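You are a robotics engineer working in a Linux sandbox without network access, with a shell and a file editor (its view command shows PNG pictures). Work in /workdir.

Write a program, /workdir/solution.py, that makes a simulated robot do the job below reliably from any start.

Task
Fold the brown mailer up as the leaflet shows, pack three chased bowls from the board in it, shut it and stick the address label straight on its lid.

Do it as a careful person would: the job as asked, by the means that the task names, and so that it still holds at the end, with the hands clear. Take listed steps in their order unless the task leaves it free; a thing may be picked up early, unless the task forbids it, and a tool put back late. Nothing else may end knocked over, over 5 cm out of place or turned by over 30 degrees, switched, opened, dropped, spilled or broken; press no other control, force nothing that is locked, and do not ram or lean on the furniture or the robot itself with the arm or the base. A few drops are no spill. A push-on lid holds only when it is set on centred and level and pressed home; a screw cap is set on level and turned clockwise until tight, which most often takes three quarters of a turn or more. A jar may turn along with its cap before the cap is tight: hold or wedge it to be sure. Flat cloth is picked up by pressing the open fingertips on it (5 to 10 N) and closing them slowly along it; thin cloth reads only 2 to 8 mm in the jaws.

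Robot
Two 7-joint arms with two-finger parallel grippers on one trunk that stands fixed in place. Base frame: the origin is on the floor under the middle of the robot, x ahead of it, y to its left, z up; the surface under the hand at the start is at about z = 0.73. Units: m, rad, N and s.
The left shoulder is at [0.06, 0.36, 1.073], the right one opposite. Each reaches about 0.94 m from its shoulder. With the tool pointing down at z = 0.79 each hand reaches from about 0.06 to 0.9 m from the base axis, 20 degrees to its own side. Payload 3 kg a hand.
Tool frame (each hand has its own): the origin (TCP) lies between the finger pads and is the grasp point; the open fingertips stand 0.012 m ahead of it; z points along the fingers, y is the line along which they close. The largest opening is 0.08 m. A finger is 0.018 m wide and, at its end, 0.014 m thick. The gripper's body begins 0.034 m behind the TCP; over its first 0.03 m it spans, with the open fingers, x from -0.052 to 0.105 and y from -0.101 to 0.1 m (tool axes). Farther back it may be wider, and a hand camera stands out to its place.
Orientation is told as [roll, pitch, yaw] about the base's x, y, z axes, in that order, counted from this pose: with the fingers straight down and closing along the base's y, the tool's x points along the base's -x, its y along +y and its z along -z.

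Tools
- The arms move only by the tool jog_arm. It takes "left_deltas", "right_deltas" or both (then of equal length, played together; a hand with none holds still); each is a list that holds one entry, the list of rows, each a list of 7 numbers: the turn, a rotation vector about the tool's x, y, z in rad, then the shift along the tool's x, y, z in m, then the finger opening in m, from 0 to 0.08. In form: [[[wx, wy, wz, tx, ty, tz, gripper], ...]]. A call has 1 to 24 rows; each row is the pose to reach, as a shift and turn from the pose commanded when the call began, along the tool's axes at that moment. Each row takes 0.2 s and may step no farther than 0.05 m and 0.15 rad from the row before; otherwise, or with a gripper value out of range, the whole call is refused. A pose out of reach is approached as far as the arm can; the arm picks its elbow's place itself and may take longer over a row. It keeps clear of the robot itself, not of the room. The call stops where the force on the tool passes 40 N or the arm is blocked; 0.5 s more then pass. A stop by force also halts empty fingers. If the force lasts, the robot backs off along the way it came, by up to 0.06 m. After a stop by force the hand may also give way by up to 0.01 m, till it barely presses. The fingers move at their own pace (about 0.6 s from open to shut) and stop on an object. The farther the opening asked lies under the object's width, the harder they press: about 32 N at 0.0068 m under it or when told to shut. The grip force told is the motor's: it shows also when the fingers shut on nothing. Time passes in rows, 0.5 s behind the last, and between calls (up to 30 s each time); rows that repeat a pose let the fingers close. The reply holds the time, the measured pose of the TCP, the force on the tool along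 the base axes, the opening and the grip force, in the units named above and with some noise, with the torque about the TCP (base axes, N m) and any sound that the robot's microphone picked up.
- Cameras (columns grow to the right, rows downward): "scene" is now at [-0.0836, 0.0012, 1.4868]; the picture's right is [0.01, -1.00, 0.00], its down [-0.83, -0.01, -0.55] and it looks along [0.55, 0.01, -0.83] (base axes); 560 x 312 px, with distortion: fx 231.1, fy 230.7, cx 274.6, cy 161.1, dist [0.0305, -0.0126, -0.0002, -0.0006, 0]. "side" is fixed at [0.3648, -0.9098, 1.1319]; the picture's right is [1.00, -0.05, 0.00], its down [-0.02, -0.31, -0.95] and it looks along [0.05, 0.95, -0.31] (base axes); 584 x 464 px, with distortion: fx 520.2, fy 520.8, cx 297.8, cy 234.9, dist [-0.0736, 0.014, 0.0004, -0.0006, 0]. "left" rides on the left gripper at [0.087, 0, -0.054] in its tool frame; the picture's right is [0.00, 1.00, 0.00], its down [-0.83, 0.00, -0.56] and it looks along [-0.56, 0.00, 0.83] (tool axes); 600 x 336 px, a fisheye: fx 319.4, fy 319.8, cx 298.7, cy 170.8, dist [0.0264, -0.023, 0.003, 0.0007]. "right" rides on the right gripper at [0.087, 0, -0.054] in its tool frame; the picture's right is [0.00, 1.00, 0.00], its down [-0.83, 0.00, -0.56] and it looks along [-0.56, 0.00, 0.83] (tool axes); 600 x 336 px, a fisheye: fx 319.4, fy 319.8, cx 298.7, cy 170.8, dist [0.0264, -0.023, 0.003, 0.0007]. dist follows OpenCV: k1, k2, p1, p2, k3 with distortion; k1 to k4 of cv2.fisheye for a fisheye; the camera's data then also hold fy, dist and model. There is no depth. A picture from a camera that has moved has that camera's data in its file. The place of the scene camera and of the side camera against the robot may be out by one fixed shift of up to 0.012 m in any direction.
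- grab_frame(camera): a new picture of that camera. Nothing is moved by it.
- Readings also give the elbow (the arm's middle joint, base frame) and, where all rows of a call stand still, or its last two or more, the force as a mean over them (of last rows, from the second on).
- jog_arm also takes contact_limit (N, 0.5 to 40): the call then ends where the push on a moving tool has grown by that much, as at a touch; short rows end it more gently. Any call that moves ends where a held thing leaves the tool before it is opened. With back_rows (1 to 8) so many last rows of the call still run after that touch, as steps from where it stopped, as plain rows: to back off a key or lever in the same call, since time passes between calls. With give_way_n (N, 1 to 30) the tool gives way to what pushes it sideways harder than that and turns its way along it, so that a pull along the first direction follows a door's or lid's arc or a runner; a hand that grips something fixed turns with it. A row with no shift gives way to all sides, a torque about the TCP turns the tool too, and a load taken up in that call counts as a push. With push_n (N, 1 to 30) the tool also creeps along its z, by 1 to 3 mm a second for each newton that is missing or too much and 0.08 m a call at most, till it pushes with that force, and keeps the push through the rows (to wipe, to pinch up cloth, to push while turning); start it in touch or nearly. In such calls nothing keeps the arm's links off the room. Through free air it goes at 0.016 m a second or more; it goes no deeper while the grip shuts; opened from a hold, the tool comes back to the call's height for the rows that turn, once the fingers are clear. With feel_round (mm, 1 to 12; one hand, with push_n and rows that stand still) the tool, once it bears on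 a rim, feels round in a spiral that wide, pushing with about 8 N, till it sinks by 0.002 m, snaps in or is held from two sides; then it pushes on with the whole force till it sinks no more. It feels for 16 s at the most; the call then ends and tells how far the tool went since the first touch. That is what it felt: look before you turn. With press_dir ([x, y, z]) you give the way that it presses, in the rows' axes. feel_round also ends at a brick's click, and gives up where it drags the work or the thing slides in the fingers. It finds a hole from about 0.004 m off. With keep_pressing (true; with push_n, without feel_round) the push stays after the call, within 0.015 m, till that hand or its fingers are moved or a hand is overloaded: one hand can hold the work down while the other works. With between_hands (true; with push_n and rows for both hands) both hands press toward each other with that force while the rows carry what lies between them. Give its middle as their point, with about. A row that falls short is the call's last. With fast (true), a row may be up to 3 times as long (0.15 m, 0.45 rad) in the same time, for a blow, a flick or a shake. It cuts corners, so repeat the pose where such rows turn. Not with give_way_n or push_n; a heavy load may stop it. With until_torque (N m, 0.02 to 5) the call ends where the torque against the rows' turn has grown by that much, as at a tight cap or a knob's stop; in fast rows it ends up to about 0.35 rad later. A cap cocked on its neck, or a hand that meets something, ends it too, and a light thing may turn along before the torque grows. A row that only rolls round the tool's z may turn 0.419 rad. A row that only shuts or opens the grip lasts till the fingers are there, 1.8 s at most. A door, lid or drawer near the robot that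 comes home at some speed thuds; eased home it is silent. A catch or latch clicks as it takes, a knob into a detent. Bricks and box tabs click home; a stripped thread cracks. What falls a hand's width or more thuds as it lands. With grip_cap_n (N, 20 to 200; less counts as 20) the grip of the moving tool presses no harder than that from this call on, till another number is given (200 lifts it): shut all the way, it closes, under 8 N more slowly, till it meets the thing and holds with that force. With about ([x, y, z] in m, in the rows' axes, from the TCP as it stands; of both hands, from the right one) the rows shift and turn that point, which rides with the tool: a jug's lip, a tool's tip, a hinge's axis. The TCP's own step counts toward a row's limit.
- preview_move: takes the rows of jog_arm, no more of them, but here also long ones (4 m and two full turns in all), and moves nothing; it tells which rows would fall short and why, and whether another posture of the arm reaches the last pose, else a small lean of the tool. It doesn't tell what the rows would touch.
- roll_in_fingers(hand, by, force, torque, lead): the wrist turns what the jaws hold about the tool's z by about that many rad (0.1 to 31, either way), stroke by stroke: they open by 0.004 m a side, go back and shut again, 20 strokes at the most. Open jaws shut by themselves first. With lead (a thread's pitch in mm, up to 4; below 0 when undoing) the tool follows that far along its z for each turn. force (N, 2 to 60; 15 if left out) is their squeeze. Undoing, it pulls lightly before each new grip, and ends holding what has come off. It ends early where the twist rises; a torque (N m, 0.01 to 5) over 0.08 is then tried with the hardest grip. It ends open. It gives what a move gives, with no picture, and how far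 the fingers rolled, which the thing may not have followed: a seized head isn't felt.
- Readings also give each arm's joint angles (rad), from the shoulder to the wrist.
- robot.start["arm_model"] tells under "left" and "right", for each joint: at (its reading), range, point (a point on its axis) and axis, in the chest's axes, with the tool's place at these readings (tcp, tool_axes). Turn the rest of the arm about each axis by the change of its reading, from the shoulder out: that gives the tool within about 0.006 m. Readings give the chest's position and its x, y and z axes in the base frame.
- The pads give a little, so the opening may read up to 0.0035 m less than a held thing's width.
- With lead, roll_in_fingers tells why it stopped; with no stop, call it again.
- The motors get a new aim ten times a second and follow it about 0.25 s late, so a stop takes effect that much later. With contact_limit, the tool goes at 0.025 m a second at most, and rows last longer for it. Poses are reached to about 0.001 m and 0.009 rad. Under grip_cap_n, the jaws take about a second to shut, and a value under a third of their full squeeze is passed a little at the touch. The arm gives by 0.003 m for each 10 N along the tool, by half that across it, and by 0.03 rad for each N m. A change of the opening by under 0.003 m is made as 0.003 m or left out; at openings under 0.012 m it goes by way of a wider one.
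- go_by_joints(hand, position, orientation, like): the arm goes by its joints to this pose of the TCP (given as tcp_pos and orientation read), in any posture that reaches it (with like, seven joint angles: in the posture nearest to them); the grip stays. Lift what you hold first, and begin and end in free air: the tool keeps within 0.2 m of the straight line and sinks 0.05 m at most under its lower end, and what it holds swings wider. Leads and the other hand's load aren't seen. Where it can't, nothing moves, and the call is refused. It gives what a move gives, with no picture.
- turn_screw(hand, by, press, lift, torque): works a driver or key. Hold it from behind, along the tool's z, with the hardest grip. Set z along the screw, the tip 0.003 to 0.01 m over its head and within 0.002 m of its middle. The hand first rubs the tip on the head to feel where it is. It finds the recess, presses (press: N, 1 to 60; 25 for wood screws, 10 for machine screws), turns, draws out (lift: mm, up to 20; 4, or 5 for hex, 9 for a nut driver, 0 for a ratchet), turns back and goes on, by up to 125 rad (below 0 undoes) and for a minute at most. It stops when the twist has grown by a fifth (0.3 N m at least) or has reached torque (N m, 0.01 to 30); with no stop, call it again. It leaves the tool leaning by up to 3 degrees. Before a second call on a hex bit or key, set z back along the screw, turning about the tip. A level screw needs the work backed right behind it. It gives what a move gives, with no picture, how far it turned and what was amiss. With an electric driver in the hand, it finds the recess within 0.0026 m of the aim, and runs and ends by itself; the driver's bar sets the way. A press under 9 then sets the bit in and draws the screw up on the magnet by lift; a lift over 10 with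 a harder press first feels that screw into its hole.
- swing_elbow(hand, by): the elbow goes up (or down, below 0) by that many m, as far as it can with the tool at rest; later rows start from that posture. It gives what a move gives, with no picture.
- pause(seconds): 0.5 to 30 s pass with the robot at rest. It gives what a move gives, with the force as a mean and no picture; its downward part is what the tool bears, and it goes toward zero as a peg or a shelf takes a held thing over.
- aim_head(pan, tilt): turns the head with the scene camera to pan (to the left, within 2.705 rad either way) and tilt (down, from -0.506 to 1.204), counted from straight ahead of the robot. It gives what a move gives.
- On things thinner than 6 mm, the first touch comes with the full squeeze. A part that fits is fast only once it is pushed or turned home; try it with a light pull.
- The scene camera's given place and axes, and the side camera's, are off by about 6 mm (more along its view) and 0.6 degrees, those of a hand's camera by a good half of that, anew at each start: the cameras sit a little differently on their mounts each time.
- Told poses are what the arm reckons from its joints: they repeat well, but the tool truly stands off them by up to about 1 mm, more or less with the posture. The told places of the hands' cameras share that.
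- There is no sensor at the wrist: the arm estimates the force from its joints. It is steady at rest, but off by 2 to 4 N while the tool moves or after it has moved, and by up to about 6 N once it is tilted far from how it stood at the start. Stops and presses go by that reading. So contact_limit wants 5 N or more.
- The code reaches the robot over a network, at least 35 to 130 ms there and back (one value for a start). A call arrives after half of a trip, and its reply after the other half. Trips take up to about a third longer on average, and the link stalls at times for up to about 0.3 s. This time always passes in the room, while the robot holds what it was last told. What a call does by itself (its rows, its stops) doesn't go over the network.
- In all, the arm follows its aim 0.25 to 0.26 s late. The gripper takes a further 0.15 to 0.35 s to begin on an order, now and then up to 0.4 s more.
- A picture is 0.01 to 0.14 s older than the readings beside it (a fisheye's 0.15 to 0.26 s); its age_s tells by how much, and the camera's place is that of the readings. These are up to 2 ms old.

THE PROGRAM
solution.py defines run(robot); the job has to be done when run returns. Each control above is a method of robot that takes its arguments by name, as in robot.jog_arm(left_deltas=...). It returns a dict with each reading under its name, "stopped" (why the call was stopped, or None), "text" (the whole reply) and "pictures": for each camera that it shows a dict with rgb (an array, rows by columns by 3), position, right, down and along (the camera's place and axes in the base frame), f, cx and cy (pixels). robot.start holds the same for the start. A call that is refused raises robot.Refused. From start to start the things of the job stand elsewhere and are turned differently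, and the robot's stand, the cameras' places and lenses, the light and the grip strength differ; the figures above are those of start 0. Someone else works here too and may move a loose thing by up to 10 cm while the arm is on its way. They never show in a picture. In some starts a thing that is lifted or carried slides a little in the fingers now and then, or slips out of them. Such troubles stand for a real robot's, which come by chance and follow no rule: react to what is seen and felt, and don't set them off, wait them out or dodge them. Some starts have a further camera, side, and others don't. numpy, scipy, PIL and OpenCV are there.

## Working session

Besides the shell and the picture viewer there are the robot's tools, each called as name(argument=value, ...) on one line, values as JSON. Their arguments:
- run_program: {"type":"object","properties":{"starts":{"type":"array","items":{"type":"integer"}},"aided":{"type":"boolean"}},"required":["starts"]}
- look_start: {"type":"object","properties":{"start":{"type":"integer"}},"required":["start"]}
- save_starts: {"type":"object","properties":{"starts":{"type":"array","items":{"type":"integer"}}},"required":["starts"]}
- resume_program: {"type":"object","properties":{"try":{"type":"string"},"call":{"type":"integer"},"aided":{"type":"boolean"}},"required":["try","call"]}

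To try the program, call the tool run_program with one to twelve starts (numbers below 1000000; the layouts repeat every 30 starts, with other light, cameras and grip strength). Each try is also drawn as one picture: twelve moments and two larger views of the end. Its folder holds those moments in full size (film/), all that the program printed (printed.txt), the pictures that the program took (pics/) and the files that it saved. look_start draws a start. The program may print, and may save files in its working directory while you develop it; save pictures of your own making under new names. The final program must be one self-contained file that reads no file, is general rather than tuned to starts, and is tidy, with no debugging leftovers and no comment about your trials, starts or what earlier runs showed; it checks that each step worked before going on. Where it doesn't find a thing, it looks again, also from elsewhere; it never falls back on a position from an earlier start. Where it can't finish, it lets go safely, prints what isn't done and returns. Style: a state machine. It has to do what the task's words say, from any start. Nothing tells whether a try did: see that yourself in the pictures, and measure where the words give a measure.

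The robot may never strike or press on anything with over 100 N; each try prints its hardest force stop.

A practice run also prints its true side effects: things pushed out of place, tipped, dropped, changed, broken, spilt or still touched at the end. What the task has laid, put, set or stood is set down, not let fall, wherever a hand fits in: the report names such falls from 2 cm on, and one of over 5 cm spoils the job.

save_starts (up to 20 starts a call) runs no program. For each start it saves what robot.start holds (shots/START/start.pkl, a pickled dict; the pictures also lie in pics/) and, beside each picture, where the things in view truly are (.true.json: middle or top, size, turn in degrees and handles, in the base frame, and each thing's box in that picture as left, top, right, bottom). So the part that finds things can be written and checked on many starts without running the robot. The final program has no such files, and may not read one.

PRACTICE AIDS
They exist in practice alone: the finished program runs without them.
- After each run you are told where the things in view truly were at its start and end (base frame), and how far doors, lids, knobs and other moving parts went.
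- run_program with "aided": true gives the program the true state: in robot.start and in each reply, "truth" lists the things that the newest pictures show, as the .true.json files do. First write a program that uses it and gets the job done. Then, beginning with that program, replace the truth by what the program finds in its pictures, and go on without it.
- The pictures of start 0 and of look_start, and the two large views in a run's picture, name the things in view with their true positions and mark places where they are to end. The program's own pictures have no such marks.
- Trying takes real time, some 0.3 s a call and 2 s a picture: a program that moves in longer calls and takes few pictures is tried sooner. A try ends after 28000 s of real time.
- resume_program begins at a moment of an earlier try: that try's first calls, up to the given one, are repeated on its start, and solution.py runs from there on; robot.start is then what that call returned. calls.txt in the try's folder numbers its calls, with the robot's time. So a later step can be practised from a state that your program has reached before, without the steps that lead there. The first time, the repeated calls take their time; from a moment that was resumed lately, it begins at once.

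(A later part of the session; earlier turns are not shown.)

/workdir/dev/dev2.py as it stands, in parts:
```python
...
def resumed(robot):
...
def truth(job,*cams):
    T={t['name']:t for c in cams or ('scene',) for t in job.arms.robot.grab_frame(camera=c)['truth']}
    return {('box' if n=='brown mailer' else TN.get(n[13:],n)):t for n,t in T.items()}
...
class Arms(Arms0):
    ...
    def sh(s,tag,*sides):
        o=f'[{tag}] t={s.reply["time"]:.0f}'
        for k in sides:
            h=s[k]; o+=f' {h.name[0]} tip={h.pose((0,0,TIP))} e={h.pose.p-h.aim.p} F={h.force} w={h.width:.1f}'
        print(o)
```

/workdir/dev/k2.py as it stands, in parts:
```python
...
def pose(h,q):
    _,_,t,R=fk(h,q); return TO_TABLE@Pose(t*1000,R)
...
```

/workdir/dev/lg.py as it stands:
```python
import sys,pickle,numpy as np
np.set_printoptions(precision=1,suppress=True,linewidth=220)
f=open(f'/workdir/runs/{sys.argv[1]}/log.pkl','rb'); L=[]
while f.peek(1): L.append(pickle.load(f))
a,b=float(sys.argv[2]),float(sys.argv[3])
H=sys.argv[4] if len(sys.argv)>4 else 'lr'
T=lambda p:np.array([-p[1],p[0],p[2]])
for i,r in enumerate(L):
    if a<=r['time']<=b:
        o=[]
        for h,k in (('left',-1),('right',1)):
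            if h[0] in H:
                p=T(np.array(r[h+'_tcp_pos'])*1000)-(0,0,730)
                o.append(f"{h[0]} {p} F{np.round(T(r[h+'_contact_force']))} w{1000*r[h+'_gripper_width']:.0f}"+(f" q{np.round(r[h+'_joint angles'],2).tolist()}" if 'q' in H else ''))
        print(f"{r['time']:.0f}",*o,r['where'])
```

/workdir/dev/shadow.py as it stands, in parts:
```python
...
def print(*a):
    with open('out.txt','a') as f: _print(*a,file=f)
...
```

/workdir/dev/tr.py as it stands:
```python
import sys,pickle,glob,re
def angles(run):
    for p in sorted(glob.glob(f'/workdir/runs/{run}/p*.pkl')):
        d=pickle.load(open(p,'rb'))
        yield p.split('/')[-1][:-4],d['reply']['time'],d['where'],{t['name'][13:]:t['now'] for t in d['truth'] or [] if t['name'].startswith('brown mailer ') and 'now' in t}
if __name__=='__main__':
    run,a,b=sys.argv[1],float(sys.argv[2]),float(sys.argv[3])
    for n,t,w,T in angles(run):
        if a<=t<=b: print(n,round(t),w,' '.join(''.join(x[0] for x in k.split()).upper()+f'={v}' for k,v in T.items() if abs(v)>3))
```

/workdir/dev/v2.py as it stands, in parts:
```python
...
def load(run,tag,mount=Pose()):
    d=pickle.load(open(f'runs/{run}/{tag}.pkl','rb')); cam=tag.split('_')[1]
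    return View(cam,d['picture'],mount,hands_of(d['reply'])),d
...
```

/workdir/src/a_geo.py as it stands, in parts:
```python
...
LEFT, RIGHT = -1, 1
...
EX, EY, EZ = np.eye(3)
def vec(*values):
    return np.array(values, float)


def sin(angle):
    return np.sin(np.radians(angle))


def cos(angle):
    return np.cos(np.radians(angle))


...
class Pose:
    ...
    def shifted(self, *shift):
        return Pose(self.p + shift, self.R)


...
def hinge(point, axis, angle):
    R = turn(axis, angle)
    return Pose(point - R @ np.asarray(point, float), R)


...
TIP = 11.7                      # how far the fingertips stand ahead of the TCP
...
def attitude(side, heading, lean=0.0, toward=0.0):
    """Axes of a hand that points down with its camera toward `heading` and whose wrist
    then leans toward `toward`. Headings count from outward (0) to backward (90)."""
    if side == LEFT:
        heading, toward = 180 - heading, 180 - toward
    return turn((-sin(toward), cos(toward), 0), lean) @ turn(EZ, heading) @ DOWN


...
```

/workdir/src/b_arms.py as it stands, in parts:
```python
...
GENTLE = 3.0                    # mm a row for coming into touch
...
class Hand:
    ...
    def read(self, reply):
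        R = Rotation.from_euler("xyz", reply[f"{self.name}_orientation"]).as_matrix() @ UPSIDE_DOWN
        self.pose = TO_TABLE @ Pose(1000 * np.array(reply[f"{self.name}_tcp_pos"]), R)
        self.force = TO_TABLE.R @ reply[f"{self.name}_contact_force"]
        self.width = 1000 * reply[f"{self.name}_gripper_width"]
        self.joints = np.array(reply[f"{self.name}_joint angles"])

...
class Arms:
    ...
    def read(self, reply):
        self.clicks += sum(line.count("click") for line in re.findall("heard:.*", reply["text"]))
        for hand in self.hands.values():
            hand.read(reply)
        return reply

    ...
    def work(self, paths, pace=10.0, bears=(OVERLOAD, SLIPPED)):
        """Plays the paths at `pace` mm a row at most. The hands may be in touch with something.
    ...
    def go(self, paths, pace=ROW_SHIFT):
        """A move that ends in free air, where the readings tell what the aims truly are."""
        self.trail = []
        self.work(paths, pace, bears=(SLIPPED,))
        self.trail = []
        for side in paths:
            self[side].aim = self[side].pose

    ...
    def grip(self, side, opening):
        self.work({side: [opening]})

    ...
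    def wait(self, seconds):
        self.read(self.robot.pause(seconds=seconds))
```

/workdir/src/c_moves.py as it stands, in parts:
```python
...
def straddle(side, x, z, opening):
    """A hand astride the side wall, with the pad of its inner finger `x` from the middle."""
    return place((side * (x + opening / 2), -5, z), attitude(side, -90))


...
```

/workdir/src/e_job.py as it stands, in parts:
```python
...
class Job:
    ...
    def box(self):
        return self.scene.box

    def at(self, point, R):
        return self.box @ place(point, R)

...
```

```bash
cd /workdir; cat > dev/x10.py <<'EOF'
def run(robot):
    job=resumed(robot); side=LEFT; A=job.arms
    def astride(x,z,o): return job.box @ straddle(side,x,z,o)
    def on_top(z): return job.at((side * 99.5, -5, z), attitude(side, -90))
    def tell(tag):
        A.sh(tag,side); T=truth(job,'scene','left','right')
        print('     ',[T.get(k,{}).get('now') for k in ('left outer','left top','left inner','front','back','left front ear','left back ear')],'clicks',A.clicks)
    A[side].opening=20
    job.work({side:[12,astride(93,13,12)]},GENTLE); job.wait(0.5)
    A.grip(side,0); job.wait(0.5); job.work({side:[astride(95,7,9)]},2); tell('shut')
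    A.grip(side,26); job.work({side:[astride(95,5,9)]},2); A.grip(side,0); job.wait(0.5); tell('shut')
    A.grip(side,26); job.go({side:[astride(95,80,9)]},20); tell('up')
    for a in (90,92,94):
        job.go({side:[0,job.at((-60,-85,80),attitude(side,-90))]},20)
        job.go({side:[job.at((-60,-85,42),attitude(side,-90))]},10)
        job.work({side:[job.at((-60,-60.5-9+50*sin(a-90),42),attitude(side,-90))]},2); job.wait(2); tell(f'pushed {a}')
        job.go({side:[job.at((-60,-85,42),attitude(side,-90)),job.at((-60,-85,80),attitude(side,-90)),on_top(68)]},10); tell('left')
        job.work({side: [on_top(56)]}, 4); job.work({side: [on_top(48)]}, 2); tell('pressed')
        job.go({side:[on_top(80)]},10)
        if A.clicks: break
EOF
dev/res 086_start20 402 x10.py
```

```text
try 086_start20 call 208 t 401.6 roll_side:27<fold_side:10
```

resume_program(try="086_start20", call=208, aided=true)

```text
start 20: the program ran to its end; ended at 433 s after 37 calls; force stops 0; side effects: parcel flap is still touched; picture: runs/090_start20/film.png
truly, at the start (base frame, m): brown mailer middle [0.408, 0.052, 0.731], turned -116.0 degrees; chased bowl middle [0.545, 0.368, 0.751], turned -92.0 degrees; brown mailer inside top [0.412, 0.05, 0.733], turned -116.0 degrees; chased bowl middle [0.45, 0.372, 0.751], turned -92.0 degrees; chased bowl middle [0.355, 0.376, 0.751], turned -92.0 degrees; address label middle [0.451, -0.298, 0.805], turned -70.0 degrees; brown mailer right back ear middle [0.428, -0.098, 0.731], turned to 0.0 degrees (shut 90.0, open 0.0); brown mailer right outer wall middle [0.351, -0.065, 0.731], turned to -0.0 degrees (shut 90.0, open 0.0); brown mailer right wall top middle [0.338, -0.092, 0.731], turned to 0.0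 degrees (shut 90.0, open 0.0); brown mailer back wall middle [0.485, 0.014, 0.731], turned to -0.0 degrees (shut 90.0, open 0.0); brown mailer right inner wall middle [0.325, -0.118, 0.731], turned to 0.0 degrees (shut 90.0, open 0.0); board middle [0.45, 0.372, 0.735], turned -92.0 degrees; brown mailer right front ear middle [0.277, -0.024, 0.731], turned to -0.0 degrees (shut 90.0, open 0.0); brown mailer right lid wing middle [0.513, -0.124, 0.731], turned to 0.0 degrees (shut 90.0, open 0.0); brown mailer front wall middle [0.332, 0.089, 0.731], turned to 0.0 degrees (shut 90.0, open 0.0); brown mailer lid middle [0.56, -0.023, 0.731], turned to -0.0 degrees (shut 90.0, open 0.0)
truly, at the end (base frame, m): brown mailer middle [0.503, 0.023, 0.732], turned -90.0 degrees; chased bowl middle [0.545, 0.368, 0.751], turned -92.0 degrees; brown mailer inside top [0.507, 0.023, 0.733], turned -90.0 degrees; chased bowl middle [0.45, 0.372, 0.751], turned -92.0 degrees; chased bowl middle [0.355, 0.376, 0.751], turned -92.0 degrees; address label middle [0.451, -0.298, 0.805], turned -70.0 degrees; brown mailer tuck flap middle [0.55, 0.023, 0.922], turned to -0.9 degrees (shut 90.0, open 0.0); brown mailer left wall top middle [0.502, 0.123, 0.785], turned to 87.0 degrees (shut 90.0, open 0.0); brown mailer left inner wall middle [0.502, 0.119, 0.759], turned to 92.2 degrees (shut 90.0, open 0.0); brown mailer left outer wall middle [0.502, 0.127, 0.758], turned to 89.5 degrees (shut 90.0, open 0.0); brown mailer left lid wing middle [0.555, 0.135, 0.843], turned to -0.7 degrees (shut 90.0, open 0.0); brown mailer left front ear middle [0.468, 0.123, 0.758], turned to 89.5 degrees (shut 90.0, open 0.0); brown mailer lid middle [0.556, 0.023, 0.842], turned to 2.9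 degrees (shut 90.0, open 0.0); brown mailer right lid wing middle [0.557, -0.088, 0.843], turned to -0.7 degrees (shut 90.0, open 0.0); brown mailer front wall middle [0.443, 0.023, 0.758], turned to 88.1 degrees (shut 90.0, open 0.0); brown mailer back wall middle [0.561, 0.023, 0.758], turned to 91.4 degrees (shut 90.0, open 0.0)
truly, parts that move: brown mailer right back ear turns from 90 (shut) to 0 (open) degrees: 0 at the start, 0 to 0 on the way, 0 at the end; brown mailer right outer wall turns from 90 (shut) to 0 (open) degrees: -0 at the start, -0 to -0 on the way, -0 at the end; brown mailer right wall top turns from 90 (shut) to 0 (open) degrees: 0 at the start, 0 to 0 on the way, 0 at the end; brown mailer back wall turns from 90 (shut) to 0 (open) degrees: -0 at the start, -0 to 91.5 on the way, 91.4 at the end; brown mailer right inner wall turns from 90 (shut) to 0 (open) degrees: 0 at the start, 0 to 0 on the way, 0 at the end; brown mailer right front ear turns from 90 (shut) to 0 (open) degrees: -0 at the start, -0 to -0 on the way, -0 at the end; brown mailer right lid wing turns from 90 (shut) to 0 (open) degrees: 0 at the start, -0.7 to 0 on the way, -0.7 at the end; brown mailer front wall turns from 90 (shut) to 0 (open) degrees: 0 at the start, 0 to 88.1 on the way, 88.1 at the end
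```

```bash
cd /workdir; dev/o 090_start20 200
```

```text
[shut] t=408 l tip=[-123.1  494.6   14.4] e=[-0.3  0.1  7.4] F=[-6.1 -6.5 17.7] w=9.4
      [90.1, 71.1, 109.0, 86.8, 91.5, 89.6, None] clicks 0
   !! heard: click, click t=411 
[shut] t=413 l tip=[-123.1  495.4   10.4] e=[-0.4  0.9  5.4] F=[-2.8 -3.5 10.2] w=9.4
      [90.0, 86.2, 94.3, 88.0, 91.4, 89.6, None] clicks 2
[up] t=416 l tip=[-123.2  493.5   79.9] e=[0. 0. 0.] F=[ 0.9 -1.1 -0.6] w=26.4
      [89.5, 86.0, 93.3, 88.0, 91.4, 89.5, None] clicks 2
[pushed 90] t=425 l tip=[-82.4 430.1  42.1] e=[ 0.4 -0.   0.1] F=[ 1.  -1.6  1.2] w=0.0
      [89.5, 86.0, 93.3, 88.1, 91.4, 89.5, None] clicks 2
[left] t=428 l tip=[-122.9  494.4   66.9] e=[0. 0. 0.] F=[-0.9 -1.2  1.2] w=0.0
      [89.5, 86.0, 93.3, 88.1, 91.4, 89.5, None] clicks 2
[pressed] t=431 l tip=[-122.   494.8   56.4] e=[0.8 0.4 8.4] F=[-1.9 -8.2 18.9] w=0.0
      [90.5, 87.5, 92.9, 88.1, 91.4, 90.0, None] clicks 2
```

```bash
cd /workdir; grep -H "click" runs/08[0-6]*/out.txt | sed 's/runs.//; s/out.txt//' | awk '{print $1,$(NF-1),$NF}' | paste - - ; python3 dev/tr.py 086_start0 440 640 | cut -c1-200; python3 dev/lg.py 086_start0 585 612 r
```

```text
082_start14/: t=454 roll_side:37<fold_side:10	082_start14/: t=598 roll_side:37<fold_side:10
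086_start0/: t=436 roll_side:37<fold_side:10	086_start0/: t=582 roll_side:37<fold_side:10
086_start15/: t=514 roll_side:37<fold_side:10	086_start15/: t=726 roll_side:38<fold_side:10
086_start2/: t=412 roll_side:37<fold_side:10	086_start2/: t=546 roll_side:26<fold_side:10
086_start22/: t=396 roll_side:28<fold_side:10	086_start22/: t=546 roll_side:37<fold_side:10
086_start27/: t=421 roll_side:37<fold_side:10	086_start27/: t=572 roll_side:37<fold_side:10
086_start5/: t=427 roll_side:38<fold_side:10	086_start5/: t=570 roll_side:37<fold_side:10
086_start7/: t=461 roll_side:28<fold_side:10	086_start7/: t=598 roll_side:26<fold_side:10
p27_right 453 look:4<succeeds:2 RFE=-30.6 LWT=91.3 LFE=89.5 LOW=89.5 LIW=87.9
p28_left 453 look:4<succeeds:2 RFE=-30.6 LWT=91.3 LFE=89.5 LOW=89.5 LIW=87.9
p29_right 468 look:4<hold_front:7 LFE=89.5 LIW=87.9 LWT=91.3 LOW=89.5 FW=88.8 LBE=89.5 BW=91.4 RFE=-30.6
p30_right 512 look:4<succeeds:2 LFE=89.5 LIW=87.9 LWT=91.3 LOW=89.5 FW=88.8 LBE=89.5 BW=91.3 RFE=81.6
p31_right 542 look:4<succeeds:2 LFE=89.5 LIW=87.9 LWT=91.3 LOW=89.5 FW=88.9 LBE=89.5 BW=87.7 RFE=85.0
p32_right 603 look:4<succeeds:2 RWT=92.6 LWT=91.3 RFE=89.5 LFE=89.5 ROW=89.5 LOW=89.5 RIW=86.6
p33_left 603 look:4<succeeds:2 RWT=92.6 LWT=91.3 RFE=89.5 LFE=89.5 ROW=89.5 LOW=89.5 RIW=86.6
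p34_left 611 find_bowl:19<pack_bowl:9 LWT=91.3 LFE=89.5 LOW=89.5 LIW=87.9 RWT=92.6 LBE=89.5
p35_left 615 find_bowl:19<pack_bowl:9 LFE=89.5 LWT=91.3 LOW=89.5 LIW=87.9 RWT=92.6 LBE=89.5
p36_left 637 look_into_box:2<pack:7 FW=89.1 LWT=91.3 RWT=92.6 BW=89.3 LFE=89.5 LIW=87.9 RFE=89.5
p37_right 637 look_into_box:2<pack:7 FW=89.1 LWT=91.3 RWT=92.6 BW=89.3 LFE=89.5 LIW=87.9 RFE=89.5
585 r [ 81.4 471.2  67.3] F[ 4. -7. 28.] w0 roll_side:39<fold_side:10
586 r [ 82.4 471.1  67.8] F[-2.  1. -0.] w0 roll_side:40<fold_side:10
588 r [ 82.6 471.2 111.9] F[-0.  1. -1.] w0 roll_side:41<fold_side:10
589 r [ 82.3 471.2 111.6] F[-0.  1. -1.] w0 bear_down:1<fold_side:14
591 r [142.9 365.5 246.9] F[-1.  2.  0.] w0 rest:2<fold_side:15
592 r [142.7 365.7 246.8] F[-1.  2.  0.] w0 carry:4<fold_side:16
593 r [142.7 365.8 246.8] F[-1.  2.  0.] w0 let_go:1<fold_side:17
594 r [142.7 365.8 246.8] F[-1.  2.  0.] w0 let_go:2<fold_side:17
596 r [143.  366.  246.8] F[-1.  2. -0.] w0 let_go:4<fold_side:17
596 r [143.  366.  246.8] F[-0.  1. -1.] w0 fold_side:18<succeeds:2
597 r [159.5 365.9 246.5] F[-1.  1.  0.] w0 rest:2<look:3
600 r [159.5 365.9 246.4] F[-1.  1. -0.] w0 rest:2<look:3
602 r [159.5 365.5 246.6] F[-0.  0. -1.] w0 rest:2<look:3
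603 r [159.7 365.7 246.5] F[-0.  0. -2.] w0 look:4<succeeds:2
607 r [319.8 475.4 246.6] F[-0.  2. -1.] w0 pack:1<succeeds:2
608 r [319.9 475.6 246.6] F[-1.  1. -0.] w0 find_bowl:17<pack_bowl:9
610 r [320.1 475.5 246.6] F[-1.  1. -0.] w0 find_bowl:18<pack_bowl:9
611 r [320.1 475.5 246.5] F[-1.  0. -0.] w0 find_bowl:19<pack_bowl:9
```

```bash
cd /workdir; python3 - <<'EOF'
import pickle
for run in ('090_start20','088_start20'):
    f=open(f'/workdir/runs/{run}/log.pkl','rb'); L=[]
    while f.peek(1): L.append(pickle.load(f))
    for r in L[:14]:
        print(round(r['time'],1),[round(1000*x,1) for x in r['left_tcp_pos']],r['left_contact_force'],r['left_gripper_width'],r['left_finger_force'],[l for l in r['text'].split('\n') if not l.startswith(('time','left_','right_','chest','head','left joints','right joints'))])
EOF
```

```text
403.1 [494.6, 121.7, 756.3] [-1.1, -3.1, 2.1] 0.015 9.8 []
404.1 [494.6, 121.7, 756.3] [-1.3, -3.1, 2.2] 0.015 9.5 []
406.0 [494.6, 123.2, 756.1] [-1.7, 3.1, 3.8] 0.0094 22.9 []
407.1 [494.5, 123.2, 756.1] [-1.0, 3.0, 3.2] 0.0094 22.5 []
408.4 [494.5, 123.1, 756.1] [-6.5, 6.1, 17.7] 0.0094 23.7 []
410.1 [495.1, 123.2, 756.0] [-2.2, 1.0, 0.1] 0.0264 0.0 []
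410.9 [494.8, 121.7, 752.2] [-4.7, 0.2, 12.7] 0.0264 0.1 ['heard: click, click']
412.0 [495.3, 123.2, 752.1] [-4.8, 3.1, 13.0] 0.0094 22.7 []
413.1 [495.3, 123.2, 752.1] [-3.5, 2.8, 10.2] 0.0094 22.8 []
415.1 [495.2, 123.1, 752.2] [-1.9, -0.6, 1.1] 0.0264 0.0 []
416.5 [493.5, 123.2, 821.6] [-1.1, -0.9, -0.6] 0.0264 0.1 []
418.2 [415.6, 82.5, 822.8] [-1.0, 0.0, -0.2] 0.0 16.6 []
419.6 [413.8, 82.6, 783.4] [-1.3, -0.5, 1.2] 0.0 16.4 []
422.0 [430.3, 82.4, 783.7] [-1.7, -1.1, 1.3] 0.0 16.3 []
402.6 [495.1, 118.9, 755.0] [0.8, -9.4, 4.8] 0.023 9.0 []
403.6 [495.1, 119.0, 755.0] [0.2, -9.4, 5.1] 0.0228 8.6 []
405.9 [494.7, 124.6, 755.6] [-0.3, 5.0, 9.2] 0.0094 23.0 []
407.0 [494.7, 124.6, 755.6] [-0.6, 5.1, 9.7] 0.0092 23.3 []
408.3 [494.8, 124.6, 755.6] [-3.7, 6.0, 19.7] 0.0094 22.7 []
409.5 [494.1, 122.9, 753.7] [-2.5, -1.0, 0.7] 0.0206 0.5 ['stops so far: 1, the hardest at 50 N', 'stopped in row 1 (left hand): the force on the tool passed its limit at 50 N (the readings are from after the stop); the commanded pose is now the measured one']
410.5 [494.1, 122.8, 754.2] [-2.4, -1.7, 0.9] 0.0206 0.2 ['stops so far: 1, the hardest at 50 N']
411.5 [495.2, 123.2, 753.4] [-3.3, -1.2, 8.7] 0.0207 0.8 ['stops so far: 1, the hardest at 50 N']
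412.6 [495.3, 123.2, 753.4] [-3.0, -1.6, 8.3] 0.0207 1.2 ['stops so far: 1, the hardest at 50 N']
413.9 [496.0, 123.5, 753.8] [-2.5, 1.0, 9.1] 0.0092 23.2 ['stops so far: 1, the hardest at 50 N']
414.9 [496.0, 123.5, 753.8] [-2.6, 0.9, 9.0] 0.0092 22.8 ['stops so far: 1, the hardest at 50 N']
416.2 [496.1, 123.5, 753.8] [-6.2, 4.4, 20.9] 0.0092 23.1 ['stops so far: 1, the hardest at 50 N']
417.7 [496.1, 123.5, 753.6] [-1.8, 2.3, 12.0] 0.0202 0.0 ['stops so far: 1, the hardest at 50 N']
418.8 [496.1, 123.5, 753.6] [-1.3, 2.3, 12.5] 0.0202 0.0 ['stops so far: 1, the hardest at 50 N']
```

```bash
cd /workdir; cat > dev/x10.py <<'EOF'
def run(robot):
    job=resumed(robot); side=LEFT; A=job.arms
    def astride(x,z,o): return job.box @ straddle(side,x,z,o)
    def tell(tag):
        T=truth(job,'scene','left')
        v=[T.get(k,{}).get('now') for k in ('left outer','left top','left inner','front','back')]
        o,t,i=v[:3]; x=103.2+53.2*cos(o)+6.7*cos(o+t)+54.4*cos(o+t+i); z=1.5+53.2*sin(o)+6.7*sin(o+t)+54.4*sin(o+t+i)
        h=A[side]; print(tag,f'z={h.pose((0,0,TIP))[2]:.1f} F={h.force} w={h.width:.1f}',v,f'tab {x:.1f} {z:.2f}','clicks',A.clicks)
    def sync(): A[side].aim=A[side].pose
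    A[side].opening=20
    job.work({side:[12,astride(93,13,12)]},GENTLE); job.wait(0.5)
    for drag,op in ((7,26),(7,26),(13,26),(13,12),(7,12),(13,26)):
        A.grip(side,0); job.wait(0.5); tell('shut')
        if drag<13: job.work({side:[astride(95,drag,9)]},2); tell('drag')
        A.grip(side,op); sync(); tell(f'open{op}')
        job.work({side:[astride(95,13,9)]},2)
    job.work({side:[astride(95,7,9)]},2); tell('press')
    for a in (2,4,6,8,10,11,12,13):
        if A.clicks: break
        job.work({side:[job.box@hinge(vec(side*99.5,0,57),-side*EY,a)@straddle(side,95,8,9)]},1); tell(f'tilt{a}')
EOF
dev/res 086_start20 402 x10.py
```

```text
try 086_start20 call 208 t 401.6 roll_side:27<fold_side:10
```

resume_program(try="086_start20", call=208, aided=true)

```text
start 20: the program ran to its end; ended at 442 s after 62 calls; force stops 0; side effects: parcel flap is still touched; parcel left roll is still touched; picture: runs/091_start20/film.png
truly, at the start (base frame, m): brown mailer middle [0.408, 0.052, 0.731], turned -116.0 degrees; chased bowl middle [0.545, 0.368, 0.751], turned -92.0 degrees; brown mailer inside top [0.412, 0.05, 0.733], turned -116.0 degrees; chased bowl middle [0.45, 0.372, 0.751], turned -92.0 degrees; chased bowl middle [0.355, 0.376, 0.751], turned -92.0 degrees; address label middle [0.451, -0.298, 0.805], turned -70.0 degrees; brown mailer right back ear middle [0.428, -0.098, 0.731], turned to 0.0 degrees (shut 90.0, open 0.0); brown mailer right outer wall middle [0.351, -0.065, 0.731], turned to -0.0 degrees (shut 90.0, open 0.0); brown mailer right wall top middle [0.338, -0.092, 0.731], turned to 0.0 degrees (shut 90.0, open 0.0); brown mailer back wall middle [0.485, 0.014, 0.731], turned to -0.0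 degrees (shut 90.0, open 0.0); brown mailer right inner wall middle [0.325, -0.118, 0.731], turned to 0.0 degrees (shut 90.0, open 0.0); board middle [0.45, 0.372, 0.735], turned -92.0 degrees; brown mailer right front ear middle [0.277, -0.024, 0.731], turned to -0.0 degrees (shut 90.0, open 0.0); brown mailer right lid wing middle [0.513, -0.124, 0.731], turned to 0.0 degrees (shut 90.0, open 0.0); brown mailer front wall middle [0.332, 0.089, 0.731], turned to 0.0 degrees (shut 90.0, open 0.0); brown mailer lid middle [0.56, -0.023, 0.731], turned to -0.0 degrees (shut 90.0, open 0.0)
truly, at the end (base frame, m): brown mailer middle [0.503, 0.023, 0.731], turned -89.0 degrees; chased bowl middle [0.545, 0.368, 0.751], turned -92.0 degrees; brown mailer inside top [0.507, 0.023, 0.733], turned -89.0 degrees; chased bowl middle [0.45, 0.372, 0.751], turned -92.0 degrees; chased bowl middle [0.355, 0.376, 0.751], turned -92.0 degrees; address label middle [0.451, -0.298, 0.805], turned -70.0 degrees; brown mailer left inner wall middle [0.502, 0.119, 0.758], turned to 89.7 degrees (shut 90.0, open 0.0); brown mailer left outer wall middle [0.502, 0.126, 0.758], turned to 90.5 degrees (shut 90.0, open 0.0); brown mailer left front ear middle [0.469, 0.122, 0.758], turned to 90.0 degrees (shut 90.0, open 0.0); brown mailer left wall top middle [0.502, 0.122, 0.785], turned to 89.5 degrees (shut 90.0, open 0.0); brown mailer tuck flap middle [0.55, 0.023, 0.922], turned to -1.3 degrees (shut 90.0, open 0.0); brown mailer lid middle [0.556, 0.023, 0.842], turned to 3.3 degrees (shut 90.0, open 0.0); brown mailer left lid wing middle [0.555, 0.134, 0.843], turned to -0.7 degrees (shut 90.0, open 0.0); brown mailer front wall middle [0.444, 0.022, 0.758], turned to 88.2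 degrees (shut 90.0, open 0.0); brown mailer right lid wing middle [0.558, -0.088, 0.843], turned to -0.7 degrees (shut 90.0, open 0.0); brown mailer back wall middle [0.562, 0.023, 0.758], turned to 91.4 degrees (shut 90.0, open 0.0)
truly, parts that move: brown mailer right back ear turns from 90 (shut) to 0 (open) degrees: 0 at the start, 0 to 0 on the way, 0 at the end; brown mailer right outer wall turns from 90 (shut) to 0 (open) degrees: -0 at the start, -0 to -0 on the way, -0 at the end; brown mailer right wall top turns from 90 (shut) to 0 (open) degrees: 0 at the start, 0 to 0 on the way, 0 at the end; brown mailer back wall turns from 90 (shut) to 0 (open) degrees: -0 at the start, -0 to 91.5 on the way, 91.4 at the end; brown mailer right inner wall turns from 90 (shut) to 0 (open) degrees: 0 at the start, 0 to 0 on the way, 0 at the end; brown mailer right front ear turns from 90 (shut) to 0 (open) degrees: -0 at the start, -0 to -0 on the way, -0 at the end; brown mailer right lid wing turns from 90 (shut) to 0 (open) degrees: 0 at the start, -0.7 to 0 on the way, -0.7 at the end; brown mailer front wall turns from 90 (shut) to 0 (open) degrees: 0 at the start, 0 to 88.2 on the way, 88.2 at the end
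```

```bash
cd /workdir; dev/o 091_start20 200
```

```text
shut z=14.4 F=[-1.3 -1.1  2.9] w=9.4 [90.0, 70.8, 109.3, 86.7, 91.4] tab 97.0 2.50 clicks 0
drag z=14.4 F=[-4.4 -5.4 18.3] w=9.4 [90.0, 71.0, 109.1, 86.7, 91.5] tab 97.0 2.48 clicks 0
open26 z=14.4 F=[ 0.4 -1.5 -1. ] w=26.4 [89.7, 75.5, 103.4, 86.7, 91.4] tab 95.7 2.03 clicks 0
   !! heard: click, click t=412 
shut z=10.5 F=[-4.1 -4.1 12.2] w=9.4 [89.9, 87.0, 93.5, 87.9, 91.4] tab 97.0 0.66 clicks 2
drag z=10.4 F=[-7.1 -7.7 25.4] w=9.4 [90.2, 87.1, 93.5, 87.9, 91.4] tab 97.1 0.62 clicks 2
open26 z=10.6 F=[ 0.6 -2.9  0.7] w=26.4 [89.5, 86.8, 92.4, 88.0, 91.4] tab 95.7 0.74 clicks 2
shut z=9.9 F=[-6.2 -4.2 19.4] w=9.4 [90.0, 90.8, 89.7, 88.1, 91.4] tab 97.0 0.21 clicks 2
open26 z=10.0 F=[-0.8 -1.8  2.1] w=26.4 [89.5, 89.9, 89.4, 88.1, 91.4] tab 95.8 0.38 clicks 2
shut z=9.9 F=[-4.3  0.4  8.5] w=9.4 [89.9, 91.0, 89.6, 88.1, 91.4] tab 97.1 0.20 clicks 2
open12 z=10.2 F=[-0.2  0.3  0.1] w=12.4 [89.5, 90.0, 89.2, 88.1, 91.4] tab 95.7 0.37 clicks 2
shut z=10.1 F=[-2.9 -0.3  5. ] w=9.4 [90.0, 91.4, 89.2, 88.1, 91.4] tab 97.1 0.14 clicks 2
drag z=10.1 F=[-6.1 -5.5 20.3] w=9.4 [90.3, 91.4, 89.2, 88.1, 91.4] tab 97.1 0.11 clicks 2
open12 z=10.1 F=[ 0.7 -2.4  0.3] w=12.4 [89.5, 90.1, 89.1, 88.1, 91.4] tab 95.7 0.36 clicks 2
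shut z=9.9 F=[-4.1 -3.5  9.7] w=9.4 [89.9, 90.8, 89.7, 88.2, 91.4] tab 97.0 0.22 clicks 2
open26 z=10.1 F=[ 0.7 -1.1 -1.1] w=26.4 [89.5, 89.5, 89.7, 88.2, 91.4] tab 95.7 0.43 clicks 2
press z=10.2 F=[-3.2 -7.9 18.1] w=26.4 [90.5, 89.5, 89.7, 88.2, 91.4] tab 95.8 0.30 clicks 2
```

```bash
cd /workdir; cat > dev/x10.py <<'EOF'
def run(robot):
    job=resumed(robot); side=LEFT; A=job.arms
    def astride(x,z,o): return job.box @ straddle(side,x,z,o)
    def tell(tag):
        T=truth(job,'scene','left')
        v=[T.get(k,{}).get('now') for k in ('left outer','left top','left inner','front','back')]
        o,t,i=v[:3]; x=103.2+53.2*cos(o)+6.7*cos(o+t)+54.4*cos(o+t+i); z=1.5+53.2*sin(o)+6.7*sin(o+t)+54.4*sin(o+t+i)
        h=A[side]; print(tag,f'tip={h.pose((0,0,TIP))} F={h.force} w={h.width:.1f}',v,f'tab {x:.1f} {z:.2f}','clicks',A.clicks)
    def sync(): A[side].aim=A[side].pose
    A[side].opening=20
    job.work({side:[12,astride(93,16,12)]},GENTLE); job.wait(0.5)
    job.work({side:[astride(95,16,9)]},GENTLE)
    A.grip(side,0); job.wait(0.5); tell('shut')
    A.grip(side,12); sync(); tell('open12')
    seat=A[side].pose; top=seat((0,0,TIP-46)); pressed=seat.shifted(0,0,7.5-seat((0,0,TIP))[2]); top=pressed((0,0,TIP-46))
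    job.work({side:[pressed]},2); tell('press')
    for a in (1,2,3,4,5,6,7,8):
        if A.clicks: break
        job.work({side:[hinge(top,-side*job.box.R[:,1],a)@pressed]},1); tell(f'tilt{a}')
EOF
dev/res 086_start20 402 x10.py
```

```text
try 086_start20 call 208 t 401.6 roll_side:27<fold_side:10
```

resume_program(try="086_start20", call=208, aided=true)

```text
start 20: the program ran to its end; ended at 410 s after 13 calls; force stops 0; side effects: parcel flap is still touched; parcel left roll is still touched; picture: runs/092_start20/film.png
truly, at the start (base frame, m): brown mailer middle [0.408, 0.052, 0.731], turned -116.0 degrees; chased bowl middle [0.545, 0.368, 0.751], turned -92.0 degrees; brown mailer inside top [0.412, 0.05, 0.733], turned -116.0 degrees; chased bowl middle [0.45, 0.372, 0.751], turned -92.0 degrees; chased bowl middle [0.355, 0.376, 0.751], turned -92.0 degrees; address label middle [0.451, -0.298, 0.805], turned -70.0 degrees; brown mailer right back ear middle [0.428, -0.098, 0.731], turned to 0.0 degrees (shut 90.0, open 0.0); brown mailer right outer wall middle [0.351, -0.065, 0.731], turned to -0.0 degrees (shut 90.0, open 0.0); brown mailer right wall top middle [0.338, -0.092, 0.731], turned to 0.0 degrees (shut 90.0, open 0.0); brown mailer back wall middle [0.485, 0.014, 0.731], turned to -0.0 degrees (shut 90.0, open 0.0); brown mailer right inner wall middle [0.325, -0.118, 0.731], turned to 0.0 degrees (shut 90.0, open 0.0); board middle [0.45, 0.372, 0.735], turned -92.0 degrees; brown mailer right front ear middle [0.277, -0.024, 0.731], turned to -0.0 degrees (shut 90.0, open 0.0); brown mailer right lid wing middle [0.513, -0.124, 0.731], turned to 0.0 degrees (shut 90.0, open 0.0); brown mailer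 front wall middle [0.332, 0.089, 0.731], turned to 0.0 degrees (shut 90.0, open 0.0); brown mailer lid middle [0.56, -0.023, 0.731], turned to -0.0 degrees (shut 90.0, open 0.0)
truly, at the end (base frame, m): brown mailer middle [0.502, 0.023, 0.731], turned -90.0 degrees; chased bowl middle [0.545, 0.368, 0.751], turned -92.0 degrees; brown mailer inside top [0.506, 0.023, 0.733], turned -90.0 degrees; chased bowl middle [0.45, 0.372, 0.751], turned -92.0 degrees; chased bowl middle [0.355, 0.376, 0.751], turned -92.0 degrees; address label middle [0.451, -0.298, 0.805], turned -70.0 degrees; brown mailer left outer wall middle [0.501, 0.126, 0.758], turned to 89.6 degrees (shut 90.0, open 0.0); brown mailer left inner wall middle [0.501, 0.119, 0.76], turned to 98.6 degrees (shut 90.0, open 0.0); brown mailer left front ear middle [0.467, 0.123, 0.758], turned to 89.5 degrees (shut 90.0, open 0.0); brown mailer left wall top middle [0.501, 0.123, 0.785], turned to 80.5 degrees (shut 90.0, open 0.0); brown mailer tuck flap middle [0.55, 0.023, 0.922], turned to -0.5 degrees (shut 90.0, open 0.0); brown mailer lid middle [0.556, 0.023, 0.842], turned to 2.5 degrees (shut 90.0, open 0.0); brown mailer left lid wing middle [0.555, 0.135, 0.843], turned to -0.7 degrees (shut 90.0, open 0.0); brown mailer front wall middle [0.442, 0.022, 0.758], turned to 88.0 degrees (shut 90.0, open 0.0); brown mailer right lid wing middle [0.557, -0.088, 0.843], turned to -0.7 degrees (shut 90.0, open 0.0); brown mailer back wall middle [0.56, 0.023, 0.758], turned to 91.4 degrees (shut 90.0, open 0.0)
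truly, parts that move: brown mailer right back ear turns from 90 (shut) to 0 (open) degrees: 0 at the start, 0 to 0 on the way, 0 at the end; brown mailer right outer wall turns from 90 (shut) to 0 (open) degrees: -0 at the start, -0 to -0 on the way, -0 at the end; brown mailer right wall top turns from 90 (shut) to 0 (open) degrees: 0 at the start, 0 to 0 on the way, 0 at the end; brown mailer back wall turns from 90 (shut) to 0 (open) degrees: -0 at the start, -0 to 91.5 on the way, 91.4 at the end; brown mailer right inner wall turns from 90 (shut) to 0 (open) degrees: 0 at the start, 0 to 0 on the way, 0 at the end; brown mailer right front ear turns from 90 (shut) to 0 (open) degrees: -0 at the start, -0 to -0 on the way, -0 at the end; brown mailer right lid wing turns from 90 (shut) to 0 (open) degrees: 0 at the start, -0.7 to 0 on the way, -0.7 at the end; brown mailer front wall turns from 90 (shut) to 0 (open) degrees: 0 at the start, 0 to 88 on the way, 88 at the end
```

```bash
cd /workdir; dev/o 092_start20 200
```

```text
shut tip=[-123.1  494.1   15.3] F=[-0.7 -0.9 -2.4] w=9.4 [90.0, 70.7, 109.4, 86.9, 91.4] tab 97.0 2.51 clicks 0
open12 tip=[-121.7  494.3   16.6] F=[-0.8 -1.7 -0.1] w=12.2 [89.6, 77.1, 101.9, 86.9, 91.4] tab 95.7 1.86 clicks 0
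   !! heard: click, click t=410 
press tip=[-121.9  494.1   11.2] F=[-0.2 -4.4 10.1] w=12.2 [89.6, 80.5, 98.6, 88.0, 91.4] tab 95.7 1.46 clicks 2
```

```bash
cd /workdir; python3 - <<'EOF'
s=open('dev/x10.py').read()
a=s.index("    job.work({side:[12,astride(93,16,12)]}"); b=s.index("    seat=A[side].pose")
s=s[:a]+'''    job.work({side:[12,astride(93,13,12)]},GENTLE); job.wait(0.5)
    job.work({side: [astride(94, 2, 12)]}, GENTLE)
    A.grip(side, 0); job.wait(1)
    job.work({side: [astride(94, 13, 12)]}, GENTLE); tell('shut')
    A.grip(side, 26); sync(); tell('open26')
    job.work({side: [astride(94, 7, 12)]}, GENTLE); tell('press')
    A.grip(side,12); tell('to12')
'''+s[b:].replace("seat=A[side].pose;","seat=A[side].aim;")
open('dev/x10.py','w').write(s)
EOF
dev/res 086_start20 402 x10.py
```

```text
try 086_start20 call 208 t 401.6 roll_side:27<fold_side:10
```

resume_program(try="086_start20", call=208, aided=true)

```text
start 20: the program ran to its end; ended at 423 s after 44 calls; force stops 0; side effects: parcel flap is still touched; parcel left inner is still touched; parcel left roll is still touched; picture: runs/093_start20/film.png
truly, at the start (base frame, m): brown mailer middle [0.408, 0.052, 0.731], turned -116.0 degrees; chased bowl middle [0.545, 0.368, 0.751], turned -92.0 degrees; brown mailer inside top [0.412, 0.05, 0.733], turned -116.0 degrees; chased bowl middle [0.45, 0.372, 0.751], turned -92.0 degrees; chased bowl middle [0.355, 0.376, 0.751], turned -92.0 degrees; address label middle [0.451, -0.298, 0.805], turned -70.0 degrees; brown mailer right back ear middle [0.428, -0.098, 0.731], turned to 0.0 degrees (shut 90.0, open 0.0); brown mailer right outer wall middle [0.351, -0.065, 0.731], turned to -0.0 degrees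 (shut 90.0, open 0.0); brown mailer right wall top middle [0.338, -0.092, 0.731], turned to 0.0 degrees (shut 90.0, open 0.0); brown mailer back wall middle [0.485, 0.014, 0.731], turned to -0.0 degrees (shut 90.0, open 0.0); brown mailer right inner wall middle [0.325, -0.118, 0.731], turned to 0.0 degrees (shut 90.0, open 0.0); board middle [0.45, 0.372, 0.735], turned -92.0 degrees; brown mailer right front ear middle [0.277, -0.024, 0.731], turned to -0.0 degrees (shut 90.0, open 0.0); brown mailer right lid wing middle [0.513, -0.124, 0.731], turned to 0.0 degrees (shut 90.0, open 0.0); brown mailer front wall middle [0.332, 0.089, 0.731], turned to 0.0 degrees (shut 90.0, open 0.0); brown mailer lid middle [0.56, -0.023, 0.731], turned to -0.0 degrees (shut 90.0, open 0.0)
truly, at the end (base frame, m): brown mailer middle [0.501, 0.024, 0.731], turned -90.0 degrees; chased bowl middle [0.545, 0.368, 0.751], turned -92.0 degrees; brown mailer inside top [0.505, 0.024, 0.733], turned -90.0 degrees; chased bowl middle [0.45, 0.372, 0.751], turned -92.0 degrees; chased bowl middle [0.355, 0.376, 0.751], turned -92.0 degrees; address label middle [0.451, -0.298, 0.805], turned -70.0 degrees; brown mailer left outer wall middle [0.501, 0.127, 0.758], turned to 89.9 degrees (shut 90.0, open 0.0); brown mailer left inner wall middle [0.501, 0.121, 0.761], turned to 109.4 degrees (shut 90.0, open 0.0); brown mailer left front ear middle [0.466, 0.124, 0.758], turned to 89.6 degrees (shut 90.0, open 0.0); brown mailer left wall top middle [0.501, 0.124, 0.786], turned to 69.4 degrees (shut 90.0, open 0.0); brown mailer tuck flap middle [0.55, 0.024, 0.922], turned to -0.2 degrees (shut 90.0, open 0.0); brown mailer lid middle [0.555, 0.024, 0.842], turned to 2.1 degrees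 (shut 90.0, open 0.0); brown mailer left lid wing middle [0.555, 0.136, 0.843], turned to -0.7 degrees (shut 90.0, open 0.0); brown mailer front wall middle [0.441, 0.024, 0.758], turned to 86.9 degrees (shut 90.0, open 0.0); brown mailer right lid wing middle [0.556, -0.087, 0.843], turned to -0.7 degrees (shut 90.0, open 0.0); brown mailer back wall middle [0.559, 0.024, 0.758], turned to 91.4 degrees (shut 90.0, open 0.0)
truly, parts that move: brown mailer right back ear turns from 90 (shut) to 0 (open) degrees: 0 at the start, 0 to 0 on the way, 0 at the end; brown mailer right outer wall turns from 90 (shut) to 0 (open) degrees: -0 at the start, -0 to -0 on the way, -0 at the end; brown mailer right wall top turns from 90 (shut) to 0 (open) degrees: 0 at the start, 0 to 0 on the way, 0 at the end; brown mailer back wall turns from 90 (shut) to 0 (open) degrees: -0 at the start, -0 to 91.4 on the way, 91.4 at the end; brown mailer right inner wall turns from 90 (shut) to 0 (open) degrees: 0 at the start, 0 to 0 on the way, 0 at the end; brown mailer right front ear turns from 90 (shut) to 0 (open) degrees: -0 at the start, -0 to -0 on the way, -0 at the end; brown mailer right lid wing turns from 90 (shut) to 0 (open) degrees: 0 at the start, -0.7 to 0 on the way, -0.7 at the end; brown mailer front wall turns from 90 (shut) to 0 (open) degrees: 0 at the start, 0 to 87.5 on the way, 86.9 at the end
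```

```bash
cd /workdir; dev/o 093_start20 200
```

```text
shut tip=[-123.4  494.1   12.6] F=[-3.3 -1.5 -2.6] w=9.2 [90.0, 70.6, 109.5, 86.9, 91.4] tab 97.0 2.53 clicks 0
open26 tip=[-122.9  494.3   13.1] F=[-0.3 -0.6  0.3] w=26.2 [89.8, 69.6, 108.9, 86.9, 91.4] tab 95.5 2.68 clicks 0
press tip=[-122.8  494.7   12.3] F=[-1.9 -4.3 13.3] w=26.2 [89.9, 69.7, 108.7, 86.9, 91.4] tab 95.4 2.66 clicks 0
to12 tip=[-123.2  494.7   12.3] F=[-1.2 -5.8 12.9] w=12.2 [89.8, 69.8, 108.6, 86.9, 91.4] tab 95.4 2.66 clicks 0
press tip=[-123.2  494.7   12.3] F=[-1.3 -5.4 13.4] w=12.2 [89.8, 69.8, 108.5, 86.9, 91.4] tab 95.3 2.67 clicks 0
tilt1 tip=[-123.9  494.7   12.4] F=[-1.  -3.3 11.5] w=12.4 [89.9, 69.5, 108.8, 86.9, 91.4] tab 95.3 2.68 clicks 0
tilt2 tip=[-124.1  494.7   12.4] F=[-0.2 -5.9 13. ] w=12.6 [90.2, 69.1, 109.3, 86.9, 91.4] tab 95.4 2.68 clicks 0
tilt3 tip=[-124.4  494.8   12.5] F=[ 1.9 -4.5 11.7] w=13.3 [90.5, 68.7, 109.6, 86.9, 91.4] tab 95.3 2.69 clicks 0
tilt4 tip=[-124.5  494.8   12.5] F=[ 1.4 -0.5 11.3] w=13.3 [90.3, 68.8, 109.5, 86.9, 91.4] tab 95.3 2.71 clicks 0
tilt5 tip=[-125.   494.9   12.5] F=[ 4.5 -1.3  9.8] w=13.6 [89.9, 69.4, 109.2, 86.9, 91.4] tab 95.6 2.69 clicks 0
tilt6 tip=[-125.1  494.9   12.6] F=[ 6.  -2.5 10.3] w=13.6 [89.9, 69.4, 109.3, 86.9, 91.4] tab 95.7 2.68 clicks 0
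tilt7 tip=[-125.7  495.3   12.5] F=[ 6.6 -0.5  7.9] w=13.4 [89.9, 69.4, 109.3, 86.9, 91.4] tab 95.7 2.68 clicks 0
tilt8 tip=[-125.9  495.3   12.4] F=[ 7.5 -0.1  7.5] w=13.6 [89.9, 69.4, 109.4, 86.9, 91.4] tab 95.8 2.68 clicks 0
```

```bash
cd /workdir; python3 - <<'EOF'
s=open('dev/x10.py').read()
a=s.index("    A.grip(side,12); tell('to12')")
s=s[:a]+'''    for n in range(6):
        job.work({side: [12,astride(94, 14, 12)]}, GENTLE)
        A.grip(side,0); job.wait(0.5); tell('shut')
        A.grip(side,12); sync(); tell('open12')
        if n in (0,1,2,3):
            A.grip(side,0); job.work({side: [A[side].aim.shifted(0,0,4)]}, GENTLE); tell('pulled')
            A.grip(side,26); sync(); tell('open26'); continue
        job.work({side: [astride(94, 6, 12)]}, GENTLE); tell('press')
        if A.clicks: break
'''
open('dev/x10.py','w').write(s)
EOF
dev/res 086_start20 402 x10.py
```

```text
try 086_start20 call 208 t 401.6 roll_side:27<fold_side:10
```

resume_program(try="086_start20", call=208, aided=true)

```text
start 20: the program ran to its end; ended at 465 s after 96 calls; force stops 0; side effects: parcel flap is still touched; parcel left side is still touched; parcel left inner is still touched; parcel left roll is still touched; picture: runs/094_start20/film.png
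truly, at the start (base frame, m): brown mailer middle [0.408, 0.052, 0.731], turned -116.0 degrees; chased bowl middle [0.545, 0.368, 0.751], turned -92.0 degrees; brown mailer inside top [0.412, 0.05, 0.733], turned -116.0 degrees; chased bowl middle [0.45, 0.372, 0.751], turned -92.0 degrees; chased bowl middle [0.355, 0.376, 0.751], turned -92.0 degrees; address label middle [0.451, -0.298, 0.805], turned -70.0 degrees; brown mailer right back ear middle [0.428, -0.098, 0.731], turned to 0.0 degrees (shut 90.0, open 0.0); brown mailer right outer wall middle [0.351, -0.065, 0.731], turned to -0.0 degrees (shut 90.0, open 0.0); brown mailer right wall top middle [0.338, -0.092, 0.731], turned to 0.0 degrees (shut 90.0, open 0.0); brown mailer back wall middle [0.485, 0.014, 0.731], turned to -0.0 degrees (shut 90.0, open 0.0); brown mailer right inner wall middle [0.325, -0.118, 0.731], turned to 0.0 degrees (shut 90.0, open 0.0); board middle [0.45, 0.372, 0.735], turned -92.0 degrees; brown mailer right front ear middle [0.277, -0.024, 0.731], turned to -0.0 degrees (shut 90.0, open 0.0); brown mailer right lid wing middle [0.513, -0.124, 0.731], turned to 0.0 degrees (shut 90.0, open 0.0); brown mailer front wall middle [0.332, 0.089, 0.731], turned to 0.0 degrees (shut 90.0, open 0.0); brown mailer lid middle [0.56, -0.023, 0.731], turned to -0.0 degrees (shut 90.0, open 0.0)
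truly, at the end (base frame, m): brown mailer middle [0.507, 0.024, 0.731], turned -90.0 degrees; chased bowl middle [0.545, 0.368, 0.751], turned -92.0 degrees; brown mailer inside top [0.511, 0.024, 0.733], turned -90.0 degrees; chased bowl middle [0.45, 0.372, 0.751], turned -92.0 degrees; chased bowl middle [0.355, 0.376, 0.751], turned -92.0 degrees; address label middle [0.451, -0.298, 0.805], turned -70.0 degrees; brown mailer left outer wall middle [0.506, 0.127, 0.758], turned to 89.5 degrees (shut 90.0, open 0.0); brown mailer left inner wall middle [0.506, 0.119, 0.761], turned to 104.5 degrees (shut 90.0, open 0.0); brown mailer left front ear middle [0.471, 0.124, 0.758], turned to 89.5 degrees (shut 90.0, open 0.0); brown mailer left wall top middle [0.506, 0.124, 0.786], turned to 70.3 degrees (shut 90.0, open 0.0); brown mailer tuck flap middle [0.55, 0.024, 0.921], turned to -2.7 degrees (shut 90.0, open 0.0); brown mailer lid middle [0.558, 0.024, 0.842], turned to 4.7 degrees (shut 90.0, open 0.0); brown mailer left lid wing middle [0.557, 0.136, 0.843], turned to -0.7 degrees (shut 90.0, open 0.0); brown mailer front wall middle [0.446, 0.023, 0.758], turned to 86.7 degrees (shut 90.0, open 0.0); brown mailer right lid wing middle [0.559, -0.087, 0.843], turned to -0.7 degrees (shut 90.0, open 0.0); brown mailer back wall middle [0.565, 0.024, 0.758], turned to 91.6 degrees (shut 90.0, open 0.0)
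truly, parts that move: brown mailer right back ear turns from 90 (shut) to 0 (open) degrees: 0 at the start, 0 to 0 on the way, 0 at the end; brown mailer right outer wall turns from 90 (shut) to 0 (open) degrees: -0 at the start, -0 to -0 on the way, -0 at the end; brown mailer right wall top turns from 90 (shut) to 0 (open) degrees: 0 at the start, 0 to 0 on the way, 0 at the end; brown mailer back wall turns from 90 (shut) to 0 (open) degrees: -0 at the start, -0 to 91.6 on the way, 91.6 at the end; brown mailer right inner wall turns from 90 (shut) to 0 (open) degrees: 0 at the start, 0 to 0 on the way, 0 at the end; brown mailer right front ear turns from 90 (shut) to 0 (open) degrees: -0 at the start, -0 to -0 on the way, -0 at the end; brown mailer right lid wing turns from 90 (shut) to 0 (open) degrees: 0 at the start, -0.7 to 0 on the way, -0.7 at the end; brown mailer front wall turns from 90 (shut) to 0 (open) degrees: 0 at the start, 0 to 87.5 on the way, 86.7 at the end
```

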